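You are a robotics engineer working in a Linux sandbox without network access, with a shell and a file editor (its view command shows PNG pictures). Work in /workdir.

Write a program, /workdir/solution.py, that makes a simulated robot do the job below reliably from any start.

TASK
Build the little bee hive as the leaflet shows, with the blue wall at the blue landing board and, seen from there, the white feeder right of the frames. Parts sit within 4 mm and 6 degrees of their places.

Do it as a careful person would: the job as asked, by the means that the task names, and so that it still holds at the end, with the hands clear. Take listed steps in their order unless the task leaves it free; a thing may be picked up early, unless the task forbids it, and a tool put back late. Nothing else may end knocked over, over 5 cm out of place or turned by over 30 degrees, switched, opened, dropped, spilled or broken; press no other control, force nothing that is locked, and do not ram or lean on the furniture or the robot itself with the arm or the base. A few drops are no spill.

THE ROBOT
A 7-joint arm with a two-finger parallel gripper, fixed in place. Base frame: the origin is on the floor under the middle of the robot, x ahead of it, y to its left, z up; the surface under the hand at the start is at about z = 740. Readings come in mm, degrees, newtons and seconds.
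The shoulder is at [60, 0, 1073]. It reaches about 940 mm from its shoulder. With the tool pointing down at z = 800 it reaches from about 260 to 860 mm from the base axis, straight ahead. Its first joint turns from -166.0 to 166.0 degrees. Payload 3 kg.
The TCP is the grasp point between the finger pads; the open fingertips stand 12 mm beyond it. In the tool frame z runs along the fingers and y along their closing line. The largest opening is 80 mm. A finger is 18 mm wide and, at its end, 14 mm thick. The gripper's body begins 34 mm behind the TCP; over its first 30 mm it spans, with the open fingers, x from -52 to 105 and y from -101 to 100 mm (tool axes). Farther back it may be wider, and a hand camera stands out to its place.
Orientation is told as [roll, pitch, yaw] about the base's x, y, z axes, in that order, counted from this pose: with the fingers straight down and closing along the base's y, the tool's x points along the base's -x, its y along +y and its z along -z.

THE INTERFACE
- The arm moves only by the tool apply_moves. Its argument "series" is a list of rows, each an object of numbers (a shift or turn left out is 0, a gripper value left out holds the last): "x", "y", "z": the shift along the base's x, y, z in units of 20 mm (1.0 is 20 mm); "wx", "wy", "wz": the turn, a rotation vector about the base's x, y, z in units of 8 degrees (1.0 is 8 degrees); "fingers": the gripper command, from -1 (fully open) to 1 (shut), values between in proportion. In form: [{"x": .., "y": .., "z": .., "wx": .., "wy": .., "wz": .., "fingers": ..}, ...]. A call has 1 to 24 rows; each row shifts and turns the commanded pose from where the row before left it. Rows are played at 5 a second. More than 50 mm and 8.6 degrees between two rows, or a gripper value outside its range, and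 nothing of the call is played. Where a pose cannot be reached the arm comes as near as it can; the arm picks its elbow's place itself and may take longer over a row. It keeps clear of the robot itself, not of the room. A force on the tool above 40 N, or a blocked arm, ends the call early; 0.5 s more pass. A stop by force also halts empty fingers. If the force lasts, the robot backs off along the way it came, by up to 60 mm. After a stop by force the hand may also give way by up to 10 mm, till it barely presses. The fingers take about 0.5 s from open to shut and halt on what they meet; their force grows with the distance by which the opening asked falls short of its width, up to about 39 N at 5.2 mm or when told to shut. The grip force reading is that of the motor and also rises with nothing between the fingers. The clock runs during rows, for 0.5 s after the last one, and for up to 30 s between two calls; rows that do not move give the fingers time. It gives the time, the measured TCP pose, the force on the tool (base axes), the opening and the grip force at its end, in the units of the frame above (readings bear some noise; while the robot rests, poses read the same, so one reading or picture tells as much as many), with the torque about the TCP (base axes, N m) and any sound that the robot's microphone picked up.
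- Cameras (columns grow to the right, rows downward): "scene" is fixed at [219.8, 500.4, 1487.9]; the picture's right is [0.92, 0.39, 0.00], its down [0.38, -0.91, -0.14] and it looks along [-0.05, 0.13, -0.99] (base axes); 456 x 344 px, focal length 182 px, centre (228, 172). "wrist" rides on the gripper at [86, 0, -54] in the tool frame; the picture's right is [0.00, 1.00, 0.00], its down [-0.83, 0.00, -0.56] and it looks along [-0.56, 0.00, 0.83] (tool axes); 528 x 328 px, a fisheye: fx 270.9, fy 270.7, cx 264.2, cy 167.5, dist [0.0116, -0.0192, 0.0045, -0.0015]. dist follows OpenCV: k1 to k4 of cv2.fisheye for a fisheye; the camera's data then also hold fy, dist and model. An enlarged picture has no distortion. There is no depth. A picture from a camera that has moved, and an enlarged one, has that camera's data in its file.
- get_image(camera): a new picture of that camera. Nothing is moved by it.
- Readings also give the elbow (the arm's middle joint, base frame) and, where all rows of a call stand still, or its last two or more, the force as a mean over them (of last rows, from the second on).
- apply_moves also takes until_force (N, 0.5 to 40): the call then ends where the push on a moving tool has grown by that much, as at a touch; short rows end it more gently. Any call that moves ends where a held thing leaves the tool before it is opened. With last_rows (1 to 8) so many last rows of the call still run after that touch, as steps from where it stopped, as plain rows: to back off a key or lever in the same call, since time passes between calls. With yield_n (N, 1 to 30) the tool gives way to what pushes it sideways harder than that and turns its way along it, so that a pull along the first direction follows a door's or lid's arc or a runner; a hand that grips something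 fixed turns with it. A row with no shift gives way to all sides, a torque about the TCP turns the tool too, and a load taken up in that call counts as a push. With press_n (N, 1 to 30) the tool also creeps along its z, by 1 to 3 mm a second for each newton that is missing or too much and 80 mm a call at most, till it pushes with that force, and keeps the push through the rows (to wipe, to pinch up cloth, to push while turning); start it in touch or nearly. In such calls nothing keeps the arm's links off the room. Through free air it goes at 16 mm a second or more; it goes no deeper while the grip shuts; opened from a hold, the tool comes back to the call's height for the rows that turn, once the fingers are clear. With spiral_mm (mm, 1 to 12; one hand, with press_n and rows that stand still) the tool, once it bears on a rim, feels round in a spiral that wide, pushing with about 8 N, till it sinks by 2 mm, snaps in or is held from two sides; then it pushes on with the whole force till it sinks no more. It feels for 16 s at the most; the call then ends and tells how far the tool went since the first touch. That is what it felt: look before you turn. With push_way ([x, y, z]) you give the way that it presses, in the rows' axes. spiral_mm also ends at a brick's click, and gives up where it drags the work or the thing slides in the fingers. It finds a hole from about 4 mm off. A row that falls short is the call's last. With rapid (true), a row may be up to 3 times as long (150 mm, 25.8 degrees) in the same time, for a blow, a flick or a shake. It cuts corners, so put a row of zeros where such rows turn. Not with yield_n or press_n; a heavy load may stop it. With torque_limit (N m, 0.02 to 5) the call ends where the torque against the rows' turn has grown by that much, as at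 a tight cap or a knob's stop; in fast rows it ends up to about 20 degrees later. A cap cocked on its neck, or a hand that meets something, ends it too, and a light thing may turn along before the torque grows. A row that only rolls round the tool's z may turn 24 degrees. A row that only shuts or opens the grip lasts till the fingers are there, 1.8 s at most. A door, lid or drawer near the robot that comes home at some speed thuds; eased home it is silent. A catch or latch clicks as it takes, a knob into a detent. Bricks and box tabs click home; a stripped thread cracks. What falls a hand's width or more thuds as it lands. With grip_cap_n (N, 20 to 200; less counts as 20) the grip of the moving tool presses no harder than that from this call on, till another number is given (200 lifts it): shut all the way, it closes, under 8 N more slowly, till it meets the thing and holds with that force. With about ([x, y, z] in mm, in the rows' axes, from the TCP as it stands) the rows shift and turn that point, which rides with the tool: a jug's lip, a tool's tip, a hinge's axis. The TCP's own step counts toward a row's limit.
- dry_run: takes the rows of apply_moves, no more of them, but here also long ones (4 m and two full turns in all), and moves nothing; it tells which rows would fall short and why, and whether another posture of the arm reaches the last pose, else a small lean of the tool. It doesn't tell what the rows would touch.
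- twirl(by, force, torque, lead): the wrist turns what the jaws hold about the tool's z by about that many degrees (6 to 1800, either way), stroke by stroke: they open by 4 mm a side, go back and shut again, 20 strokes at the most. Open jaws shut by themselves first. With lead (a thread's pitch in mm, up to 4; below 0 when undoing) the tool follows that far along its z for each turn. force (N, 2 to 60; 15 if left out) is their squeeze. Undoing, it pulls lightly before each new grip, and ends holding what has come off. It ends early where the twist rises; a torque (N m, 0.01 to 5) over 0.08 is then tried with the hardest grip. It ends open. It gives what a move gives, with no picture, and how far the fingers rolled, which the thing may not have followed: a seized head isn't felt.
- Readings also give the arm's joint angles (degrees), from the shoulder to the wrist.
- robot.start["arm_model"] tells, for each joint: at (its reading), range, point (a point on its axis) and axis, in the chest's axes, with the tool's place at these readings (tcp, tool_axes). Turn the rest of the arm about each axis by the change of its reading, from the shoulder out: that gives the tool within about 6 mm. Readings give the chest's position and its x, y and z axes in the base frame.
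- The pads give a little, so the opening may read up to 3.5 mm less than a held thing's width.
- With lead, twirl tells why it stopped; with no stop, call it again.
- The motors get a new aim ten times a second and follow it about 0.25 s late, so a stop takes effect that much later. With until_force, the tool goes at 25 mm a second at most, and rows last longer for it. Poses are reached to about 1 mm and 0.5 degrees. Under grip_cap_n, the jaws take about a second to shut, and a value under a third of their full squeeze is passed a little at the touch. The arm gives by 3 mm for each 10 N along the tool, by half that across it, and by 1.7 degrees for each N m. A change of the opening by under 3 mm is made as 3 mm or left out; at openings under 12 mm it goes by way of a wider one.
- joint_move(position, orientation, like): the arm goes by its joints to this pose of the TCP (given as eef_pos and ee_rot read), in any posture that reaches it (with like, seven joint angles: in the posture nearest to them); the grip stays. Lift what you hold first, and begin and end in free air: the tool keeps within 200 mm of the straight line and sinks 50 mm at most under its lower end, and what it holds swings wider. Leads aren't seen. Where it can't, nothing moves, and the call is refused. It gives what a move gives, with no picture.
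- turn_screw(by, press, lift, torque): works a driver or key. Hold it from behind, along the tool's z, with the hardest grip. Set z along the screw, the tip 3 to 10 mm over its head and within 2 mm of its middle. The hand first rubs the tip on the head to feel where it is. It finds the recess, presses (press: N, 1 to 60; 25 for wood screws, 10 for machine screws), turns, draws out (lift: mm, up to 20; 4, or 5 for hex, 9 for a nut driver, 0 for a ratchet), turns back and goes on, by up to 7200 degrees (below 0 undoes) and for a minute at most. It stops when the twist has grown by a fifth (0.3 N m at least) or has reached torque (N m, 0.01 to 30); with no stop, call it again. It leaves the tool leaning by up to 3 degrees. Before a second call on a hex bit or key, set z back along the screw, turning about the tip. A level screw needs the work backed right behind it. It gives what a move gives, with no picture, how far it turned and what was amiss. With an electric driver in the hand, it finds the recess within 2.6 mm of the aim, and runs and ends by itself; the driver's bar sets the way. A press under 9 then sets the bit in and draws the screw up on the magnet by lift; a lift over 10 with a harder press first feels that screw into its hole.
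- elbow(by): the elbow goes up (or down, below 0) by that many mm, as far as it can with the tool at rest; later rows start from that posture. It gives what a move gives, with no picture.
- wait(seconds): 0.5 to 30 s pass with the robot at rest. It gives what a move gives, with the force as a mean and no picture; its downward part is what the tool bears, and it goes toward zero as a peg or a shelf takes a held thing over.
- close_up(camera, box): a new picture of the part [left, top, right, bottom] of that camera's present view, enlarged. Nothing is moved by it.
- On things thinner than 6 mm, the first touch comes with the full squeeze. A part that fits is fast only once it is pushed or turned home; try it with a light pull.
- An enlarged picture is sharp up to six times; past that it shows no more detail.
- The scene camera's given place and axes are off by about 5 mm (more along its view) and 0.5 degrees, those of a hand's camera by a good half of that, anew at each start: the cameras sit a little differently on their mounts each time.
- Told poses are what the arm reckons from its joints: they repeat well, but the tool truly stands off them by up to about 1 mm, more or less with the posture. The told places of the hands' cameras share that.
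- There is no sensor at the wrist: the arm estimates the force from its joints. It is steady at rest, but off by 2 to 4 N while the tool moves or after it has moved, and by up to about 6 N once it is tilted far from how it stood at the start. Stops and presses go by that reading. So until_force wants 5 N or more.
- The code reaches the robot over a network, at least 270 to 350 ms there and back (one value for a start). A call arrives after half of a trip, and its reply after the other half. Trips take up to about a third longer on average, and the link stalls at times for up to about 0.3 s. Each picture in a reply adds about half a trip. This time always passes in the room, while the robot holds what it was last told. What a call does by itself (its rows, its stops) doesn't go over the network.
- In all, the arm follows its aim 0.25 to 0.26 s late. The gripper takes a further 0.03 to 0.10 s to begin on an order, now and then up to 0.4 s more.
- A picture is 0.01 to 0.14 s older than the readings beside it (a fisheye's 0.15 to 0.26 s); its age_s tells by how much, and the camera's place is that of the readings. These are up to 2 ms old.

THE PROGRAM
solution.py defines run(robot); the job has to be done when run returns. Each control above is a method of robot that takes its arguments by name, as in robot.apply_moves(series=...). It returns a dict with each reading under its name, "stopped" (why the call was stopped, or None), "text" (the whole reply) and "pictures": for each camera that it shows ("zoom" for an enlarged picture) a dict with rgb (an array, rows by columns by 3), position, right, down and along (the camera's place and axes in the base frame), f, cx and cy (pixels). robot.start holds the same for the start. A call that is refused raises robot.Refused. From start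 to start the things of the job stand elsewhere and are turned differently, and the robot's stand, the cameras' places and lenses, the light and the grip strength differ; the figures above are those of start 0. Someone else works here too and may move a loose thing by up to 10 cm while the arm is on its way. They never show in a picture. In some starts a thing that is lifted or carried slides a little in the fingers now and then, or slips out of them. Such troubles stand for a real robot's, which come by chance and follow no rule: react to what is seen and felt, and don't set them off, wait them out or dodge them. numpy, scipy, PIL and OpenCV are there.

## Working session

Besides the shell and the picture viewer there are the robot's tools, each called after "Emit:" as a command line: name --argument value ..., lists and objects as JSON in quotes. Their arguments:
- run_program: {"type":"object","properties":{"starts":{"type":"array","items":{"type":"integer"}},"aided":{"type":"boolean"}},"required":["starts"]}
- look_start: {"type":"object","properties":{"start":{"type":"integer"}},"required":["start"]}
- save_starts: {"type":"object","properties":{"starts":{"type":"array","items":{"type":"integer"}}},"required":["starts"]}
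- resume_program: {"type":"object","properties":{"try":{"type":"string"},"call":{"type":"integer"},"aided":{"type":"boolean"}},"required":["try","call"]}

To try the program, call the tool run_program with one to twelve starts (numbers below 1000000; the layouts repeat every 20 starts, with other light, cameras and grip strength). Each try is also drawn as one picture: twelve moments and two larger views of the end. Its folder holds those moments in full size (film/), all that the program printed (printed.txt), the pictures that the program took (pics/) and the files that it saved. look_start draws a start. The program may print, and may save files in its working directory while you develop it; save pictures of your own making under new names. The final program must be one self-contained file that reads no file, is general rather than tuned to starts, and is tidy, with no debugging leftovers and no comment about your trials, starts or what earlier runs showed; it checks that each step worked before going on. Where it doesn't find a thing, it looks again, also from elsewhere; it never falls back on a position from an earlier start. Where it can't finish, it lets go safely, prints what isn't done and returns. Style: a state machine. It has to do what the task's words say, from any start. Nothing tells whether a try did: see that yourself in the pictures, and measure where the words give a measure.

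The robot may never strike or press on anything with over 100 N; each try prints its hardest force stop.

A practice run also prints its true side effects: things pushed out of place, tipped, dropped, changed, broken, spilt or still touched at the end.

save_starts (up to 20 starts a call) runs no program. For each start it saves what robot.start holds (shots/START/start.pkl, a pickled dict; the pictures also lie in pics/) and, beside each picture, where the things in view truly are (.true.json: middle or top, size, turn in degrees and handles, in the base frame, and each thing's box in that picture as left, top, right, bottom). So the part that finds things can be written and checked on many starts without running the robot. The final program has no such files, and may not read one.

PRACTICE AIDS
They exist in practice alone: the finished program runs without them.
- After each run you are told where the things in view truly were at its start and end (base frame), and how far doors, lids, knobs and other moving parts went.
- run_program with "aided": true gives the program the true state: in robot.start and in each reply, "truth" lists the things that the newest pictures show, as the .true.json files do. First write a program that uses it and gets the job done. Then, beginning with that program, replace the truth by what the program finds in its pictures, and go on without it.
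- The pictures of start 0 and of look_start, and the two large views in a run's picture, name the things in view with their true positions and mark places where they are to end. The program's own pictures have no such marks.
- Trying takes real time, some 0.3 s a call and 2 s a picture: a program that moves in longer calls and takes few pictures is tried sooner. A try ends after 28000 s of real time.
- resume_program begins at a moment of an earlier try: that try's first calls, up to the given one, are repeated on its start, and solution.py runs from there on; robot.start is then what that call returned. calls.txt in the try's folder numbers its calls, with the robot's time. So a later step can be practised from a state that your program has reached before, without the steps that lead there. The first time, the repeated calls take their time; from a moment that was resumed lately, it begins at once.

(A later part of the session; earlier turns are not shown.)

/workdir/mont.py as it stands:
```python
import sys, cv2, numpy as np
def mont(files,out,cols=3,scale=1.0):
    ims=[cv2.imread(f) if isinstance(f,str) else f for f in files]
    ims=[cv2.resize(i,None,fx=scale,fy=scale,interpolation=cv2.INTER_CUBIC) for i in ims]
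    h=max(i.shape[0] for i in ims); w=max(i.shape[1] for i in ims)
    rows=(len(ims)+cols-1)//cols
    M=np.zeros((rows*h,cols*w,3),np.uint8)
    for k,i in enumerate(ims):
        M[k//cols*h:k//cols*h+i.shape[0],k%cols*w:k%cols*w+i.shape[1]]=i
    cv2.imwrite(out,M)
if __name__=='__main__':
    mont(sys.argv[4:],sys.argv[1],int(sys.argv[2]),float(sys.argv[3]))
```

```bash
cd /workdir && cat src/c_vis.py src/d_arm.py
```

```text
# ---------------------------------------------------------------- pictures and edge fitting

class View:
    """One enlarged picture with its camera. `mount` is the correction of the camera's told place."""

    def __init__(self, picture, mount=np.eye(4)):
        self.rgb = picture["rgb"]
        self.height, self.width = self.rgb.shape[:2]
        self.told = np.eye(4)
        axes = np.array([picture["right"], picture["down"], picture["along"]], float).T
        self.told[:3, :3] = Rotation.from_matrix(axes).as_matrix()
        self.told[:3, 3] = picture["position"]
        self.f = float(picture["f"])
        self.c = np.array([picture["cx"], picture["cy"]], float) - PIXEL_CENTRE
        self.remount(mount)
        self.hand = None
        self.clear = np.ones((self.height, self.width), np.uint8)
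        self.slopes, self.masks = {}, {}

    def remount(self, mount):
        self.T = self.told @ mount
        self.eye = self.T[:3, 3]

    def ride(self, hand, gap):
        """Notes the hand that carried the camera, and what it covers of the picture."""
        self.hand = hand
        self.clear[max(0, int(self.c[1] + 0.78 * self.f)):] = 0
        for shape, T in fingers(hand, gap):
            for solid in shape.solids:
                cv2.fillConvexPoly(self.clear, cv2.convexHull(self.project(apply(T, solid)).astype(np.int32)), 0)
        self.clear = cv2.erode(self.clear, None, iterations=int(self.f / 40))

    def project(self, points):
        p = (points - self.eye) @ self.T[:3, :3]
        return p[..., :2] / np.maximum(p[..., 2:], 1.0) * self.f + self.c

    def pick(self, layer, uv):
        """The layer's values at these pixels, 0 at the picture's border and beyond it."""
        inside = ((uv >= 3) & (uv <= np.array([self.width, self.height]) - 4)).all(-1)
        at = (uv * inside[..., None] + 0.5).astype(int)
        return (layer[at[..., 1], at[..., 0]] > 0) & inside

    def inside(self, uv):
        return self.pick(self.clear, uv)

    def coloured(self, colour, uv):
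        if colour not in self.masks:
            hsv = cv2.cvtColor(cv2.GaussianBlur(self.rgb.astype(np.float32) / 255, (0, 0), 0.8), cv2.COLOR_RGB2HSV)
            hsv[..., 0] = (hsv[..., 0] + 30) % 360 - 30
            self.masks[colour] = cv2.inRange(hsv, colour[::2], colour[1::2]) & (self.clear * 255)
        return self.pick(self.masks[colour], uv)

    def scale(self, point):
        """Pixels per mm at a point."""
        return self.f / max((point - self.eye) @ self.T[:3, 2], 1.0)

    def unhidden(self, points, things=()):
        free = np.ones(len(points), bool)
        for shape, T in things:
            back = inv(T)
            eye, local = apply(back, self.eye), apply(back, points)
            rays = unit(local - eye)
            near = free & (np.linalg.norm(np.cross(rays, shape.centre - eye), axis=1) < shape.radius)
            if near.any():
                free[near] = ~shape.hides(eye, local[near])
        return free

    def slope(self, blur):
        """The picture's structure tensor (xx, xy, yy), in which hue counts for more than shade."""
        if blur not in self.slopes:
            r, g, b = cv2.split(cv2.GaussianBlur(np.log(self.rgb.astype(np.float32) + 25), (0, 0), blur))
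            tensor = np.zeros((self.height, self.width, 3), np.float32)
            for layer in ((r + g + b) / 3, 1.2 * (r - g), 0.8 * ((r + g) / 2 - b)):
                gx, gy = (cv2.Scharr(layer, -1, dx, 1 - dx, scale=1 / 32) for dx in (1, 0))
                tensor += np.dstack([gx * gx, gx * gy, gy * gy])
            self.slopes[blur] = tensor * (2 * np.pi * (blur ** 2 + 0.8))
        return self.slopes[blur]

    def contrast(self, uv, normals, blur):
        """The height of the step across edges with these normals, at pixels uv (edges x tries x 2)."""
        t = cv2.remap(self.slope(blur), uv.astype(np.float32), None, cv2.INTER_LINEAR)
        nx, ny = normals[..., 0], normals[..., 1]
        across = t[..., 0] * nx * nx + 2 * t[..., 1] * nx * ny + t[..., 2] * ny * ny
        return np.sqrt(np.maximum(across - 1.5 * (t[..., 0] + t[..., 2] - across), 0))

    def edges(self, shape, T, things=(), most=500):
        """The shape's edge points that show clearly at pose T: indices, pixels and normals."""
        points = apply(T, shape.points)
        to_eye = unit(apply(inv(T), self.eye) - shape.points)
        f1, f2 = np.sum(shape.n1 * to_eye, axis=1), np.sum(shape.n2 * to_eye, axis=1)
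        uv = self.project(points)
        side_on = np.abs(np.sum(shape.tangents * to_eye, axis=1)) < 0.97
        i = np.flatnonzero((np.maximum(f1, f2) > 0.02) & (shape.sharp | (f1 * f2 < 0)) & side_on & self.inside(uv))
        i = i[::len(i) // (2 * most) + 1]
        i = i[self.unhidden(points[i], [(shape, T), *things])]
        i = i[::len(i) // most + 1]
        along = unit(self.project(points[i] + 0.1 * shape.tangents[i] @ T[:3, :3].T) - uv[i])
        return i, uv[i], along[:, ::-1] * [1, -1]

    def snap(self, uv, normals, reach):
        """For each edge point, the way along its normal to the likeliest edge, and that edge's contrast."""
        steps = np.arange(-reach - 1, reach + 1.01, 0.5)
        along = normals[:, None, ::-1] * [1, -1]
        tries = uv[:, None] + steps[None, :, None] * normals[:, None]
        profile = np.mean([self.contrast(tries + k * along, normals[:, None], 0.8) for k in (-1.5, 0, 1.5)], axis=0)
        left, mid, right = profile[:, :-2], profile[:, 1:-1], profile[:, 2:]
        worth = np.where((mid > left) & (mid >= right), np.sqrt(mid), 0) * np.exp(-1.5 * (steps[1:-1] / reach) ** 2)
        best = np.arange(len(uv)), worth.argmax(1)
        around = np.clip(best[1][:, None] + np.arange(-1, 4), 0, len(steps) - 1)
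        height = np.take_along_axis(profile, around, 1)
        height = np.maximum(height - height[:, [0, -1]].max(1, keepdims=True), 0) + 1e-9
        way = np.sum(height * steps[around], axis=1) / height.sum(1)
        return way, np.where(worth[best] > 0, mid[best], 0)


def adjust(layout, spread, reaches=(6, 4, 3, 2, 2), things=(), start=None):
    """Fits unknowns to picture edges. layout(x) lists (view, shape, pose); spread is each unknown's prior.

    Returns the unknowns, the share of the edge points that were found, and the unknowns' standard errors.
    """
    spread = np.asarray(spread, float)
    x = np.zeros(len(spread)) if start is None else np.array(start, float)
    share, errors = 0.0, spread
    for reach in reaches:
        seen, ways, contrasts = [], [], []
        for view, shape, T in layout(x):
            i, uv, normals = view.edges(shape, T, things)
            seen.append((i, uv, normals))
            if len(i):
                way, contrast = view.snap(uv, normals, reach)
                ways.append(way)
                contrasts.append(contrast)
        if sum(map(len, ways)) < 8:
            return x, 0.0, spread
        way, contrast = np.concatenate(ways), np.concatenate(contrasts)

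        def moved(y):
            return np.concatenate([np.sum((view.project(apply(T, shape.points[i])) - uv) * normals, axis=1)
                                   for (view, shape, T), (i, uv, normals) in zip(layout(y), seen)])

        J = np.stack([moved(x + 0.01 * e) / 0.01 for e in np.eye(len(x))], axis=1)
        trust = np.clip((contrast - 0.04) / 0.2, 0, 1)
        step = np.zeros(len(x))
        for tolerance in (reach / 2, reach / 3, reach / 4, reach / 4):
            weight = trust / (1 + ((way - J @ step) / tolerance) ** 2) ** 2
            normal = J.T @ (J * weight[:, None]) + np.diag(spread ** -2.0)
            step = np.linalg.solve(normal, J.T @ (weight * way) - x / spread ** 2)
        x = x + step
        share = np.mean((np.abs(way - J @ step) < 1.2) & (contrast > 0.07))
        errors = np.sqrt(np.diag(np.linalg.inv(normal)))
    layout(x)
    return x, share, errors


def sweep(view, shape, T, span, turn, things=(), keep=1):
    """Tries the shape at every place within span of pose T and turned by up to turn. Returns the best poses."""
    centre = apply(T, shape.centre)
    scale = view.scale(centre)
    step = max(span / 22, 1.5 / scale)
    blur = float(np.clip(round(step * scale * 0.6), 1, 6))
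    ticks = np.arange(-np.ceil(span / step), np.ceil(span / step) + 1) * step
    shifts = np.array([(x, y, 0) for x in ticks for y in ticks])
    flat = np.linalg.norm((apply(T, shape.corners) - centre)[:, :2], axis=1).max()
    turns = int(np.ceil(np.radians(turn) * flat / (1.5 * step)))
    found = []
    for yaw in np.linspace(-turn, turn, 2 * turns + 1):
        U = pose(*centre, yaw) @ pose(*-centre) @ T
        i, _, normals = view.edges(shape, U, things, most=160)
        if len(i) < 8:
            continue
        uv = view.project(apply(U, shape.points[i])[:, None] + shifts)
        score = np.sqrt(np.minimum(view.contrast(uv, normals[:, None], blur), 0.4)).mean(0)
        found += [(score[k], shifted(U, shifts[k])) for k in np.argsort(-score)[:8]]
    best = []
    for _, U in sorted(found, key=lambda f: -f[0]):
        if len(best) < keep and all(separation(shape, U, V) > 3 * step for V in best):
            best.append(U)
    return best


def separation(shape, A, B):
    """How far the shape's corners move from pose A to pose B, at the most."""
    return np.linalg.norm(apply(A, shape.corners) - apply(B, shape.corners), axis=1).max()


# ---------------------------------------------------------------- the arm's joints

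def spin(axis, angles):
    """Rotation matrices about one axis."""
    return Rotation.from_rotvec(np.multiply.outer(angles, axis), degrees=True).as_matrix()


def turned(R, v):
    return np.einsum("...ij,...j->...i", R, v)


def swing(axis, a, b):
    """The angles about the axis that turn the vectors a towards the vectors b."""
    return np.degrees(np.arctan2(np.cross(a, b) @ axis, np.sum(a * b, axis=-1) - (a @ axis) * (b @ axis)))


def double_swing(outer, inner, a, b, side):
    """The angles about two square axes that turn a into b, and where that can be done."""
    rest = np.sum(b * b, axis=-1) - (b @ outer) ** 2 - (a @ inner) ** 2
    between = (np.multiply.outer(b @ outer, outer) + np.multiply.outer(a @ inner, inner)
               + np.multiply.outer(side * np.sqrt(np.maximum(rest, 0)), np.cross(outer, inner)))
    return swing(outer, between, b), swing(inner, a, between), rest >= 0


class Kinematics:
    """The arm's seven joints in closed form, from the model that the robot gives at the start."""

    def __init__(self, start):
        model, chest = start["arm_model"], np.array(start["chest position"], float)
        self.zero = np.array(model["at"], float)
        self.low, self.high = np.array(model["range"], float).T
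        self.points = np.array(model["point"]) + chest
        self.axes = unit(np.array(model["axis"], float))
        self.hand = np.eye(4)
        self.hand[:3, :3] = Rotation.from_matrix(np.array(model["tool_axes"]).T * [-1, 1, -1]).as_matrix()
        self.hand[:3, 3] = model["tcp"] + chest
        self.shoulder, self.elbow, self.wrist = self.points[[0, 3, 4]]

    def forward(self, q):
        """The hand's pose, and a point on each joint's axis."""
        T, points = np.eye(4), []
        for point, axis, angle in zip(self.points, self.axes, q - self.zero):
            points.append(apply(T, point))
            T[:3, :3] = T[:3, :3] @ spin(axis, angle)
            T[:3, 3] = points[-1] - T[:3, :3] @ point
        return T @ self.hand, np.array(points)

    def solutions(self, hand):
        """Rows of joint angles that give this pose of the hand, for all angles of the last joint."""
        a = self.axes
        last, wrist_side, shoulder_side = (g.ravel() for g in np.meshgrid(
            np.arange(self.low[6], self.high[6], 2.0) - self.zero[6], (-1, 1), (-1, 1)))
        G = hand @ inv(self.hand)
        R = G[:3, :3] @ spin(a[6], -last)
        reach = self.shoulder - apply(G, self.points[6]) - turned(R, self.wrist - self.points[6])
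        upper, fore = self.shoulder - self.elbow, self.wrist - self.elbow
        cos = (upper @ upper + fore @ fore - np.sum(reach ** 2, axis=1)) / 2 / np.sqrt((upper @ upper) * (fore @ fore))
        opening = swing(a[3], fore, upper)
        bend = opening - np.sign(opening) * np.degrees(np.arccos(np.clip(cos, -1, 1)))
        t6, t5, wrist_ok = double_swing(a[5], a[4], turned(spin(a[3], -bend), upper) - fore,
                                        turned(R.transpose(0, 2, 1), reach), wrist_side)
        R = R @ spin(a[5], t6) @ spin(a[4], t5) @ spin(a[3], -bend)
        t1, t2, shoulder_ok = double_swing(a[0], a[1], np.tile(a[2], (len(R), 1)), R @ a[2], shoulder_side)
        t3 = swing(a[2], a[3], turned(spin(a[1], -t2) @ spin(a[0], -t1) @ R, a[3]))
        middle = (self.low + self.high) / 2
        q = wrap(np.c_[t1, t2, t3, bend, -t5, -t6, last] + self.zero - middle) + middle
        return q[(np.abs(cos) < 1) & wrist_ok & shoulder_ok & np.all((q > self.low + 2) & (q < self.high - 2), axis=1)]

    def cost(self, q):
        """Small for an upright elbow, a plain wrist and joints far from the ends of their ranges."""
        zone = np.array([25, 25, 25, 14, 25, 25, 20])
        low = self.low + [0, 0, 0, 24, 0, 0, 0]    # the elbow is straight before its range ends
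        strain = np.maximum(1 - np.minimum(self.high - q, q - low) / zone, 0)
        return 4 * np.sum(strain ** 2, axis=-1) + (q[..., 2] / 70) ** 2 + (q[..., 4] / 110) ** 2

    def follow(self, path):
        """The easiest way through a list of hand poses: its cost and the joint angles at each pose."""
        costs, chains = None, None
        for T in path:
            q = self.solutions(T)
            if len(q) == 0:
                return np.inf, None
            if chains is None:
                costs, chains = self.cost(q), q[:, None]
                continue
            jump = np.abs(q[:, None] - chains[None, :, -1]).max(2)
            total = np.maximum(costs, self.cost(q)[:, None]) + (jump / 60) ** 4
            costs, chains = total.min(1), np.concatenate([chains[total.argmin(1)], q[:, None]], axis=1)
        return costs.min(), chains[costs.argmin()]

    def azimuth(self, point):
        return np.degrees(np.arctan2(point[1] - self.shoulder[1], point[0] - self.shoulder[0]))
```

```bash
cd /workdir && cat src/e_move.py src/f_find.py
```

```text
# ---------------------------------------------------------------- moving and looking

class Trouble(Exception):
    """A step did not work."""


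class Arm:
    """The robot's controls, in terms of poses of the hand."""

    def __init__(self, robot):
        self.robot = robot
        self.reading = robot.start
        self.kinematics = Kinematics(robot.start)
        self.lens = robot.start["pictures"]["wrist"]
        self.camera = inv(self.hand) @ View(self.lens).told
        self.mount = np.eye(4)
        self.opening = self.gap

    @property
    def hand(self):
        return pose(*self.reading["eef_pos"], *self.reading["ee_rot"][::-1])

    @property
    def joints(self):
        return np.array(self.reading["joint angles"], float)

    @property
    def gap(self):
        return float(self.reading["finger_gap"])

    @staticmethod
    def rows(start, end, stride, twist):
        shift, turn = end[:3, 3] - start[:3, 3], turn_between(start, end)
        count = max(1, int(np.ceil(max(np.linalg.norm(shift) / stride, np.linalg.norm(turn) / twist))))
        row = np.r_[shift / 20, turn / 8] / count
        return [dict(zip(("x", "y", "z", "wx", "wy", "wz"), map(float, row)))] * count

    def play(self, rows, **options):
        """Plays the rows and tells whether they were stopped."""
        for first in range(0, len(rows), 24):
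            self.reading = self.robot.apply_moves(series=rows[first:first + 24], **options)
            if self.reading["stopped"]:
                return True
        return False

    def glide(self, target, stride=35.0, **options):
        """Goes straight to the target, by stride mm a row, and tells whether something stopped it."""
        return self.play(self.rows(self.hand, target, stride, 7.0), **options)

    def follow(self, path, stride=35.0):
        """Goes through free air along a list of poses."""
        rows = [row for a, b in zip([self.hand] + path, path) for row in self.rows(a, b, stride, 7.0)]
        if self.play(rows + [{"x": 0.0}]):
            raise Trouble(f"the arm was stopped: {self.reading['stopped']}")
        if self.off(path[-1])[0] > 12:
            raise Trouble("the arm fell short")

    def off(self, target):
        return np.linalg.norm(target[:3, 3] - self.hand[:3, 3]), np.linalg.norm(turn_between(self.hand, target))

    def settle(self, target):
        """Takes out what the arm stands off a target in free air."""
        for _ in range(3):
            shift, turn = self.off(target)
            if shift < 0.35 and turn < 0.2:
                break
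            self.play(self.rows(self.hand, target, 20.0, 5.0) + [{"x": 0.0}])

    def can_follow(self, path):
        rows = [row for a, b in zip([self.hand] + path, path) for row in self.rows(a, b, 60.0, 60.0)]
        return "fall short" not in self.robot.dry_run(series=rows[:24])["text"]

    def jump(self, target, like):
        """Goes by the joints to the target, and tells whether the robot did so."""
        angles = Rotation.from_matrix(target[:3, :3]).as_euler("xyz", degrees=True)
        try:
            self.reading = self.robot.joint_move(position=target[:3, 3].tolist(), orientation=angles.tolist(),
                                                 like=like.tolist())
        except self.robot.Refused:
            return False
        return self.off(target)[0] < 10

    def open_to(self, opening):
        self.opening = float(np.clip(opening, 0, 80))
        self.play([{"fingers": 1 - self.opening / 40}])

    def viewpoint(self, point, distance, yaw, pitch):
        """The pose of the hand from which its camera looks straight at the point."""
        T = pose(yaw=yaw, pitch=pitch)
        return shifted(T, point - apply(T @ self.camera, distance * UP))

    def shoot(self, points=None):
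        """A picture of the hand's camera: a wide one, or one that just takes in the points."""
        middle, size = np.array([self.lens["cx"], self.lens["cy"]]), np.array(self.lens["rgb"].shape[1::-1])
        low, high = middle - self.lens["f"] * np.array([[0.72, 0.44], [-0.72, -0.44]])
        if points is not None:
            p = apply(inv(self.hand @ self.camera), points)
            angle = np.arctan2(np.linalg.norm(p[:, :2], axis=1, keepdims=True), p[:, 2:])
            uv = middle + unit(p[:, :2]) * angle * self.lens["f"]
            low = np.clip(uv.min(0) - 15, 0, size - 90)
            high = np.clip(uv.max(0) + 15, low + 90, size)
        picture = self.robot.close_up(camera="wrist", box=[*map(int, low), *map(int, high)])["pictures"]["zoom"]
        view = View(picture, self.mount)
        view.ride(view.told @ inv(self.camera), self.gap)
        return view


# ---------------------------------------------------------------- finding the parts

# Ranges of hue, saturation and brightness.
CEDAR = (10, 38, 0.28, 0.9, 0.25, 1.0)
BLUE = (198, 250, 0.14, 1.0, 0.15, 1.0)
DARK = (0, 38, 0.2, 0.9, 0.05, 0.66)
PINE = (30, 68, 0.06, 0.58, 0.5, 1.0)
WHITE = (-30, 330, 0.0, 0.27, 0.55, 1.0)
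YELLOW = (39, 66, 0.33, 1.0, 0.4, 1.0)
RED = (-18, 14, 0.27, 1.0, 0.25, 1.0)
GREEN = (78, 140, 0.22, 1.0, 0.15, 1.0)


class Kind:
    """A kind of thing: its shape, points in it by colour, its period about z and the heights it stands at."""

    def __init__(self, name, shape, spots, period, levels, step):
        self.name, self.shape, self.spots, self.period, self.step = name, shape, spots, period, step
        self.rests = [pose(z=TABLE + level) for level in levels]

    def outline(self, T):
        """The indices of the edge points that border on upward faces at pose T: lengthwise ones, and the others."""
        shape, up = self.shape, T[2, :3]
        i = np.flatnonzero(shape.sharp & (np.maximum(shape.n1 @ up, shape.n2 @ up) > 0.45))
        i = i[~shape.hides(5000 * up, shape.points[i])]
        along = np.abs(shape.tangents[i])
        lengthwise = along[:, along.sum(0).argmax()] > 0.7
        return i[lengthwise], i[~lengthwise]

    def colours(self, view, T, shifts):
        """For pose T under each of the shifts, how many spots are in view and how many show their colour."""
        seen, right = np.zeros((2, len(shifts)))
        for colour, points in self.spots:
            uv = view.project(apply(T, points)[:, None] + shifts)
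            seen += view.inside(uv).mean(0) / len(self.spots)
            right += view.coloured(colour, uv).mean(0) / len(self.spots)
        return seen, right


def on_leaflet(xs, ups):
    return apply(pose(roll=60), lattice(xs, ups, [0]))


ALONG_TEETH = lattice((-86, -54, -18, 18, 54, 86), [0], [103])
FLOOR_KIND = Kind("floor board", FLOOR, [(CEDAR, lattice((108, -108, -55, 0, 55), (0, -35, 45, 60), [BOARD])),
                                         (BLUE, lattice((0, -35, 35, -66, 66), [-86], [BOARD]))], 360, [0], 7.0)
POST_KIND = Kind("post", POST, [(DARK, lattice((2, 9), (2, 9), [104]))], 360, [BOARD], 1.6)
END_KIND = Kind("end wall", END_WALL, [(CEDAR, lattice((0, -28, 28, -55, 55), [0], [104]))], 180, [6], 2.5)
BACK_KIND = Kind("notched wall", BACK_WALL, [(CEDAR, ALONG_TEETH[[2, 0, 1, 3, 4, 5]])], 180, [6], 2.5)
BLUE_KIND = Kind("blue wall", BLUE_WALL, [(BLUE, ALONG_TEETH[[2, 0, 1, 3, 4, 5]])], 180, [6], 2.5)
BLOCK_KIND = Kind("entrance block", BLOCK, [(YELLOW, lattice((0, -23, 23), [-6], [22]))], 360, [0], 2.0)
FRAME_KIND = Kind("frame", FRAME, [(PINE, lattice((0, -35, 35, -70, 70), (-4, 4), [0]))], 180, [101.4], 3.0)
FEEDER_KIND = Kind("feeder", FEEDER, [(WHITE, lattice((-62, -71, 62, 71), (-4, 4), [0]))], 180, [101.4, 87.5], 3.0)
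CROWN_KIND = Kind("crown board", CROWN, [(PINE, lattice((102, -102, -50, 50), (25, -25, -68, 68), [6.7]))],
                  180, [0], 6.0)
PLUG_KIND = Kind("plug", PLUG, [(RED, np.vstack([[0, 0, PLUG_TOP], ring(10, PLUG_TOP, 6)]))], 0, [0], 2.0)
ROOF_KIND = Kind("roof", ROOF, [(GREEN, lattice((0, -60, 60, -118, 118), (-88, 88), [39])),
                                (GREEN, lattice((0, -60, 60, -118, 118), [0], [RIDGE]))], 180, [0], 7.0)
LEAFLET_KIND = Kind("leaflet", LEAFLET, [(GREEN, on_leaflet((125, 150, 175), (30, 62))),
                                         (WHITE, on_leaflet((-190, -110, -85, -12), (25, 60)))], 360, [0], 8.0)


def candidates(view, kind, rest, centre, span, keep):
    """Poses of a thing resting within span of the centre, as its colours and its outline suggest them."""
    colour, points = kind.spots[0]
    anchor = apply(rest, points[0])
    ticks = np.arange(-span, span + kind.step, kind.step)
    places = lattice(centre[0] + ticks, centre[1] + ticks, [0])
    uv = view.project(places + anchor[2] * UP)
    scale = view.f / (view.eye[2] - anchor[2])
    blur = float(np.clip(round(kind.step * scale * 0.5), 1, 6))
    border = np.ones((int(24 * scale),) * 2, np.uint8)
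    edged = cv2.dilate((view.slope(1.0)[..., ::2].sum(2) > 0.015).astype(np.uint8), border)
    places = places[view.coloured(colour, uv) & view.pick(edged, uv)]
    rest = shifted(rest, -anchor * [1, 1, 0])
    i = np.concatenate([part[np.linspace(0, len(part) - 1, n).astype(int)]
                        for part, n in zip(kind.outline(rest), (45, 25))])
    reach = np.linalg.norm(apply(rest, kind.shape.corners)[:, :2], axis=1).max()
    count = int(np.radians(kind.period) * reach / kind.step / 2.2 / 4 + 1) * 4
    found = []
    for yaw in np.arange(count if kind.period else 1) * kind.period / count:
        T = pose(yaw=yaw) @ rest
        seen, right = kind.colours(view, T, places)
        shifts = places[(seen > 0.5) & (right > 0.84 * seen)][:30000]
        for chosen, most in ((i[::7], 400), (i, 12 * keep)):
            if len(shifts):
                edge = apply(T, kind.shape.points[chosen]) + shifts[:, None]
                uv = view.project(edge)
                along = unit(view.project(edge + kind.shape.tangents[chosen] @ T[:3, :3].T) - uv)
                contrast = view.contrast(uv, along[..., ::-1] * [1, -1], blur)
                visible = view.inside(uv)
                score = np.sum(np.sqrt(np.minimum(contrast, 0.3)) * visible, 1) / (visible.sum(1) + len(chosen) / 10)
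                order = np.argsort(-score)[:most]
                shifts, score = shifts[order], score[order]
        found += [(score[k], shifted(T, shift)) for k, shift in enumerate(shifts)]
    best = []
    for _, T in sorted(found, key=lambda f: -f[0])[:400 * keep]:
        if len(best) < keep and not any(alike(kind, T, U, 3 * kind.step + 4) for U in best):
            best.append(T)
    return best


def alike(kind, A, B, within):
    """Whether two poses of a kind are the same but for its symmetry."""
    D = inv(A) @ B
    turn = wrap(yaw_of(D), kind.period) if kind.period else 0.0
    return (np.linalg.norm(apply(D, kind.shape.centre) - kind.shape.centre) < within and tilt_of(D) < 30
            and np.radians(abs(turn)) * kind.shape.radius < 2 * within)


def slid(T, x):
    """Pose T, shifted over the table by x[0], x[1] and turned about its own origin by x[2]."""
    return pose(*(T[:3, 3] + [x[0], x[1], 0]), x[2]) @ pose(*-T[:3, 3]) @ T


def refine(views, kind, T, things=(), reaches=(6, 4, 3, 2)):
    """Pose T, slid over the table to fit the pictures."""
    spread = [5, 5, 5 if kind.period else 0.01]
    return slid(T, adjust(lambda x: [(v, kind.shape, slid(T, x)) for v in views], spread, reaches, things)[0])


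def belief(views, kind, T, things=()):
    """How well the pictures confirm a thing at pose T, 0 to 1: its outline, both ways, and its colours."""
    outline = kind.outline(T)
    hits, tries = np.zeros((2, 2))
    for view in views:
        i, uv, normals = view.edges(kind.shape, T, things, most=1500)
        on_top = np.isin(i, np.concatenate(outline))
        if on_top.sum() < 8:
            continue
        slack = max(1.4, 0.6 * view.scale(apply(T, kind.shape.centre)))
        way, contrast = view.snap(uv[on_top], normals[on_top], int(2.5 * slack))
        seen, right = kind.colours(view, T, np.zeros((1, 3)))
        found = ((np.abs(way) < slack) & (contrast > 0.06)) * (right[0] + 0.2) / (seen[0] + 0.2)
        for k, part in enumerate(outline):
            chosen = np.isin(i[on_top], part)
            hits[k] += found[chosen].sum() / len(part)
            tries[k] += chosen.sum() / len(part)
    return float(np.sqrt(np.prod(hits / (tries + 0.12 * len(views) ** 0.5))))


def overlaps(shape, T, things):
    return clearance([(shape, T)], things, 1.0) < -2.5


def locate(views, kind, centre, span, things=(), count=1):
    """Up to count things of a kind within span of the centre, as (belief, pose), the likeliest first."""
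    tried, rated = [], []
    for view, rest in itertools.product(views, kind.rests):
        for T in candidates(view, kind, rest, centre, span, count + 2):
            if not any(alike(kind, T, U, 2 * kind.step) for U in tried) and not overlaps(kind.shape, T, things):
                U = refine(views, kind, refine([view], kind, T, things, (6, 3)), things, (4, 3, 2))
                tried += [T, U]
                rated.append((belief(views, kind, U, things), U))
    found = []
    for rating, T in sorted(rated, key=lambda r: -r[0]):
        if len(found) < count and not overlaps(kind.shape, T, [*things, *((kind.shape, U) for _, U in found)]):
            found.append((rating, T))
    return found


def calibrate(views, floor):
    """The true place of the hand's camera on its mount and the floor board's pose, from several sides."""
    def mount(x):
        return pose(*x[3:9])

    def layout(x):
        for view in views:
            view.remount(mount(x))
        return [(view, FLOOR, slid(floor, x)) for view in views]

    x, share, _ = adjust(layout, [8, 8, 2, 4, 4, 5, 0.5, 0.5, 0.5], (14, 10, 7, 5, 3, 2, 2))
    return mount(x), slid(floor, x), share


def slipped(grip, x):
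    """A held thing's pose in the hand, shifted by x[:3] and turned by x[3:] about the TCP."""
    return pose(*x) @ grip


def fit_in_hand(view, kind, held, reaches=(8, 5, 3, 2)):
    """The pose of a held thing in the hand's frame, from one near to it, and the share of its edges found."""
    spread = [3, 0.5, 3, 0.3 if kind not in (CROWN_KIND,) else 3, 3, 0.3]
    x, share, _ = adjust(lambda x: [(view, kind.shape, view.hand @ slipped(held, x))], spread, reaches)
    return slipped(held, x), share
```

```bash
cd /workdir && cat src/g_plan.py; cat tools.py data.py t11.py e4.py
```

```text
# ---------------------------------------------------------------- the leaflet's steps, and ways to do them

# A grip is the hand's pose in the part's frame. A step's seats are poses on the floor board, and the
# part goes in along `way` by `depth`.
Grip = namedtuple("Grip", "cost hand width")
Step = namedtuple("Step", "kind grips seats depth way", defaults=[-UP])
Route = namedtuple("Route", "cost path joints")
Plan = namedtuple("Plan", "cost grip opening pick seat drop place")


def grips(shape, width, places, yaws, pitches):
    """Grips at (cost, x, y, z) places in which the hand's body is clear of the part, the best first."""
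    every = [Grip(cost + abs(pitch) / 25, pose(x, y, z, yaw, pitch), width)
             for (cost, x, y, z), yaw, pitch in itertools.product(places, yaws, pitches)]
    return sorted((g for g in every if clearance([(HAND, g.hand)], [(shape, np.eye(4))], 5) > 3), key=lambda g: g.cost)


def both_ways(x, y, z, yaw):
    return [pose(x, y, z, yaw), pose(x, y, z, yaw + 180)]


def leaflet_steps():
    leans, halves, quarters = (0, 15, -15), (0, 180), (0, 90, 180, 270)

    def wall(kind, z, seats):
        places = [(abs(x) / 25 + up / 8, x, 0, z + up) for x in (0, -30, 30) for up in (0, 5)]
        return Step(kind, grips(kind.shape, 9, places, halves, leans + (30, 40, 50)), seats, WALL_HEIGHT)

    def hanging(kind, width, x):
        places = [(0, 0, 0, -6), (1, 0, 0, 3.5)]
        return Step(kind, grips(kind.shape, width, places, halves, leans), both_ways(x, MIDDLE, RIM - 0.6, 90), 92)

    post = grips(POST, 26, [(0, 0, 0, 92)], quarters, leans)
    corners = [(-SIDE, BACK, 90), (SIDE, BACK, 0), (SIDE, FRONT, 270), (-SIDE, FRONT, 180)]
    return [
        *(Step(POST_KIND, post, [pose(x, y, BOARD, yaw)], 18) for x, y, yaw in corners),
        wall(BACK_KIND, 86, both_ways(0, BACK, BOARD, 0)),
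        *(wall(END_KIND, 94, both_ways(x, MIDDLE, BOARD, 90)) for x in (-SIDE, SIDE)),
        wall(BLUE_KIND, 86, both_ways(0, FRONT, BOARD, 0)),
        Step(BLOCK_KIND, grips(BLOCK, 56, [(0, 0, -16.5, 18)], [-90], (36, 42, 48)),
             [pose(0, FRONT - 4.5, BOARD)], 11, np.array([0.0, 1.0, 0.0])),
        *(hanging(FRAME_KIND, 20, x) for x in NOTCHES[:4]),
        hanging(FEEDER_KIND, 26, NOTCHES[4]),
        Step(CROWN_KIND, grips(CROWN, 42, [(0, 0, 0, 21.5)], range(0, 360, 30), (0, -10, -20)),
             both_ways(0, MIDDLE, RIM, 0), 0),
        Step(PLUG_KIND, grips(PLUG, 32, [(0, 0, 0, 30)], range(0, 360, 30), leans),
             [pose(0, MIDDLE, RIM + CROWN_TOP - PLUG_STEM, yaw) for yaw in quarters], PLUG_STEM),
        Step(ROOF_KIND, grips(ROOF, 22, [(abs(x) / 12, x, 0, 85.5) for x in (0, -20, 20, -40, 40)], halves,
                              (0, 10, -10, 20, -20, 30, -30)), both_ways(0, MIDDLE, ROOF_SEAT, 0), 25),
    ]


ROOF_SEAT = RIM - 12
BLOCK_ASIDE = (grips(BLOCK, 56, [(0, 0, -4, 16)], (90, -90), (0, 15, -15, 30))
               + grips(BLOCK, 12, [(1, 0, -6, 26)], (0, 180), (0, 15, -15, 30)))


def racks(found):
    """The racks, as (shape, pose), from the parts that stand in them."""
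    def racked(*kinds):
        return [T for kind, T in found if kind in kinds and abs(T[2, 3] - kind.rests[0][2, 3]) < 3 and tilt_of(T) < 5]

    out = []
    for poses, half_x, half_y in ((racked(POST_KIND), 21, 21), (racked(END_KIND, BACK_KIND, BLUE_KIND), 47, 26)):
        if poses:
            corners = np.vstack([apply(T, slab(half_x, half_y, 0, 1)) for T in poses])[:, :2]
            corners = np.vstack([np.insert(corners, 2, z, axis=1) for z in (TABLE, TABLE + BOARD)])
            out.append((Shape([corners], step=8.0), np.eye(4)))
    hanging = racked(FRAME_KIND, FEEDER_KIND)
    if hanging:
        across = [apply(inv(hanging[0]), T[:3, 3])[1] for T in hanging]
        spares = range(1 + (len(hanging) < 5))
        boards = [end + side * (26.5 + 47 * spare) for end, side in ((min(across), -1), (max(across), 1)) for spare in spares]
        solids = [box(-68, 68, y - 5.5, y + 5.5, -101, -LUG) for y in boards]
        solids += [box(57 * side, 68 * side, min(boards), max(boards), -25, -LUG) for side in (-1, 1)]
        out.append((Shape(solids, step=5.0), hanging[0]))
    return out


class Planner:
    """Chooses grips and straight ways among the things on the table."""

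    def __init__(self, kinematics, things, skyline):
        self.kinematics, self.things, self.skyline = kinematics, [TABLE_TOP, *things], skyline

    def room(self, hand, gap, load=()):
        return clearance([*gripper(hand, gap), *((shape, hand @ T) for shape, T in load)], self.things, 12.0)

    def fits(self, hand, gap, margin):
        """Whether the fingers have this margin at a pose, and the hand's body a wider one."""
        return (clearance(fingers(hand, gap), self.things, 5.0) >= margin
                and clearance([(HAND, hand)], self.things, 10.0) >= 6)

    def route(self, start, gap, load):
        """A way from the poses in start straight up, and on to where the hand and its load can travel."""
        hand = start[-1]
        rise = self.skyline - heights([*gripper(hand, gap), *((shape, hand @ T) for shape, T in load)])[0]
        outward = (hand[:3, 3] - self.kinematics.shoulder) * [1, 1, 0]
        radius = np.linalg.norm(outward)
        top = shifted(hand, (np.clip(radius, 370, 660) / radius - 1) * outward + max(rise + 60, 90) * UP)
        for lift in (max(rise + 15, 60), 90, 45):
            clear = shifted(hand, lift * UP)
            path = [*start, between(hand, clear, 0.33), between(hand, clear, 0.67), clear, between(clear, top, 0.5), top]
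            cost, joints = self.kinematics.follow(path)
            if cost < 7 and all(self.room(between(clear, top, k), gap, load) >= 10 for k in np.linspace(0, 1, 6)):
                return Route(cost, [*start, clear, top], joints[-1])
        return None

    def place(self, step, grip, held, seat):
        """How far above its seat a held part has to be let go, and the route there."""
        hand = seat @ inv(held)
        drop = next((h for h in np.arange(0, 22 if step.kind in (FRAME_KIND, FEEDER_KIND) else 1)
                     if self.fits(shifted(hand, h * UP), grip.width, 0.8)), None)
        if drop is None:
            return None, None
        start = [shifted(hand, drop * UP)]
        if step.way[2] == 0:
            start.append(shifted(hand, -50 * seat[:3, :3] @ step.way + 12 * UP))
        return drop, self.route(start, grip.width, [(step.kind.shape, held)])

    def plan(self, step, T, seats, banned=()):
        """The easiest way to take the part at pose T and bring it to one of the seats, or None."""
        best = None
        for grip in step.grips:
            if best and best.cost <= grip.cost + 0.15:
                break
            hand, held = T @ grip.hand, inv(grip.hand)
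            opening = next((grip.width + spare for spare in (18, 10) if self.fits(hand, grip.width + spare, 1.5)), None)
            pick = opening and not any(grip is g for g in banned) and self.route([hand], opening, [(step.kind.shape, held)])
            for seat in seats if pick else ():
                drop, place = self.place(step, grip, held, seat)
                if place:
                    cost = grip.cost + pick.cost + place.cost + drop / 4 + (opening < grip.width + 18)
                    if not best or cost < best.cost:
                        best = Plan(cost, grip, opening, pick, seat, drop, place)
        return best
import pickle,glob,json,sys
for f in sorted(glob.glob('/workdir/src/[a-g]_*.py')): exec(compile(open(f).read(),f,'exec'))
from mont import mont
def draw(view,items,things=(),k=1,col=(0,255,255),im=None):
    if im is None: im=cv2.resize(np.ascontiguousarray(view.rgb[:,:,::-1]),None,fx=k,fy=k,interpolation=cv2.INTER_CUBIC)
    for shape,T in items:
        i,uv,n=view.edges(shape,T,things,most=3000)
        for p in (uv+0.5)*k-0.5: cv2.circle(im,(int(p[0]*16),int(p[1]*16)),10,col,-1,cv2.LINE_AA,4)
    return im
def ortho(view,T,x0,x1,y0,y1,res):
    X,Y=np.meshgrid(np.arange(x0,x1,res),np.arange(y1,y0,-res))
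    uv=view.project(apply(T,np.dstack([X,Y,0*X])))
    return cv2.remap(np.ascontiguousarray(view.rgb[:,:,::-1]),uv.astype(np.float32),None,cv2.INTER_CUBIC)
def grid(im,x0,x1,y0,y1,res,st=10):
    for x in np.arange(np.ceil(x0/st)*st,x1,st):
        u=int(round((x-x0)/res)); cv2.line(im,(u,0),(u,6),(0,255,255)); cv2.putText(im,str(int(x)),(u-8,18),0,0.35,(0,255,255))
        for y in np.arange(np.ceil(y0/st)*st,y1,st): cv2.circle(im,(u,int(round((y1-y)/res))),1,(255,255,0),-1)
    for y in np.arange(np.ceil(y0/st)*st,y1,st):
        v=int(round((y1-y)/res)); cv2.line(im,(0,v),(6,v),(0,255,255)); cv2.putText(im,str(int(y)),(8,v+4),0,0.35,(0,255,255))
    return im
def mount(x):
    M=np.eye(4); M[:3,:3]=Rotation.from_rotvec(x[3:6],degrees=True).as_matrix(); M[:3,3]=x[:3]; return M
np.set_printoptions(suppress=True,precision=2,linewidth=200)
def og(v,T,x0,x1,y0,y1,res,st=10,label=''):
    im=grid(ortho(v,T,x0,x1,y0,y1,res),x0,x1,y0,y1,res,st); cv2.putText(im,label,(40,im.shape[0]-8),0,0.5,(255,255,255)); return im
def tri(obs):
    A=np.zeros((3,3));b=np.zeros(3)
    for v,uv in obs:
        d=unit(v.T[:3,:3]@np.r_[(np.array(uv)-v.c)/v.f,1]); Pm=np.eye(3)-np.outer(d,d); A+=Pm; b+=Pm@v.eye
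    return np.linalg.solve(A,b)
from tools import *
def truth(s):
    s%=20; out={}; seen=set()
    for f in ('scene','wrist'):
        for t in json.load(open(f'/workdir/shots/{s}/pics/000_{f}.true.json'))['things']:
            k=(t['name'],tuple(t['centre']))
            if k in seen: continue
            seen.add(k); n,T=totruth(t)
            if n: out.setdefault(n,[]).append(T)
    return out
def totruth(t):
    x,y,z=t['centre']; a=t['yaw']; lo,hi=t['foot_top_z']; n=t['name']
    if 'floor' in n: return 'floor',pose(x,y,lo,a)
    if 'post' in n: return 'post',pose(x,y,lo+18,a)
    if n=='end wall': return 'end',pose(x,y,lo,a)
    if 'notched' in n: return 'back',pose(x,y,lo,a)
    if n=='entrance wall': return 'blue',pose(x,y,lo,a)
    if 'frame' in n: return 'frame',pose(x,y,hi+0.4,a+90)
    if 'feeder' in n: return 'feeder',pose(x,y,hi+0.4,a+90)
    if 'block' in n: return 'block',pose(x,y,lo,a)
    if 'crown' in n: return 'crown',pose(x,y,lo,a)
    return None,None
def logs():
    for d in sorted(glob.glob('/workdir/runs/00[78]_*')):
        s=int(d.split('start')[1])
        if s in (2,6,7): continue
        L=pickle.load(open(d+'/log.pkl','rb')); V=[]
        for l in L:
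            v=View(l); v.ride(l['hand'],l['gap']); v.name=l['name']; V.append(v)
        yield s,V,truth(s)
from data import *
import time
from multiprocessing import Pool
KN=dict(post=POST_KIND,end=END_KIND,back=BACK_KIND,blue=BLUE_KIND,frame=FRAME_KIND,feeder=FEEDER_KIND,block=BLOCK_KIND,crown=CROWN_KIND)
extra=pickle.load(open('extra.pkl','rb'))
def job(s):
    tr=truth(s); st=pickle.load(open(f'shots/{s}/start.pkl','rb')); K=Kinematics(st); H=tr['floor'][0]
    loose=[(KN[k],T) for k in KN for T in tr[k]]; ex=extra.get(s,{}); fix=racks(loose)
    if 'leaflet' in ex: fix.append((LEAFLET,ex['leaflet']))
    loose+=[(k,ex[n]) for n,k in (('roof',ROOF_KIND),('plug',PLUG_KIND)) if n in ex]
    built=[(FLOOR,H)]; out=[f'{s}:']; t=time.time()
    for step in leaflet_steps():
        c=[l for l in loose if l[0] is step.kind]
        if not c: continue
        res=[]
        for l in c:
            others=[(k.shape,T) for k,T in loose if T is not l[1]]+built
            P=Planner(K,others+fix,heights(others)[1]); p=P.plan(step,l[1],[H@S for S in step.seats]); res.append((p.cost if p else 99,p,l))
            if p and p.cost<3.5: break
        _,p,l=min(res,key=lambda r:r[0]); loose=[m for m in loose if m[1] is not l[1]]; built.append((step.kind.shape,H@step.seats[0]))
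        n=step.kind.name[:5]
        if not p: out.append(n+':NONE')
        elif p.cost>0.8: out.append(f"{n}:{p.cost:.1f}(x{p.grip.hand[0,3]:.0f} p{np.degrees(-np.arcsin(p.grip.hand[2,0])):.0f} {p.pick.cost:.1f}/{p.place.cost:.1f}{' d%d'%p.drop if p.drop else ''})")
    return ' '.join(out)+f' {time.time()-t:.0f}s'
with Pool(2) as p:
    for o in p.imap(job,range(20)): print(o,flush=True)

import pickle,time
LOG=[]
def run(robot):
    a=Arm(robot); K=a.kinematics
    real=robot.close_up
    def snap(name,box):
        r=robot.close_up(camera='wrist',box=box); p=dict(r['pictures']['zoom']); p.update(name=name,hand=a.hand,gap=a.gap,q=a.joints,box=box); LOG.append(p)
    def go(T):
        c,q=K.follow([T])
        t=a.reading['t']
        ok=q is not None and a.jump(T,q[0])
        if not ok: print(ok,round(c,2),np.round(T[:3,3]),None if q is None else np.round(a.joints-q[0]),np.round(a.off(T),2),round(a.reading['t']-t,1))
        return ok
    th=[t for t in robot.start['truth'] if 'floor' in t['name']][0]
    F=np.array(th['centre'],float); F[2]=764; az=K.azimuth(F); rad=np.hypot(F[0]-60,F[1])
    a.open_to(80)
    def lookout(az,r=600):
        return a.viewpoint(np.array([60+r*np.cos(np.radians(az)),r*np.sin(np.radians(az)),TABLE]),490,az,18)
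    go(lookout(K.azimuth(a.hand[:3,3]))); snap('first',[74,50,454,285])
    for d in (34,0,-28):
        go(lookout(az+d,rad+75)); snap(f'over{d}',[74,50,454,285])
    for dy,pitch,dist in ((-80,5,330),(0,34,300),(80,5,330),(0,0,300)):
        if go(a.viewpoint(F,dist,az+dy,pitch)): snap(f'cal{dy}',[114,75,414,260])
    pickle.dump(LOG,open('log.pkl','wb'))
```

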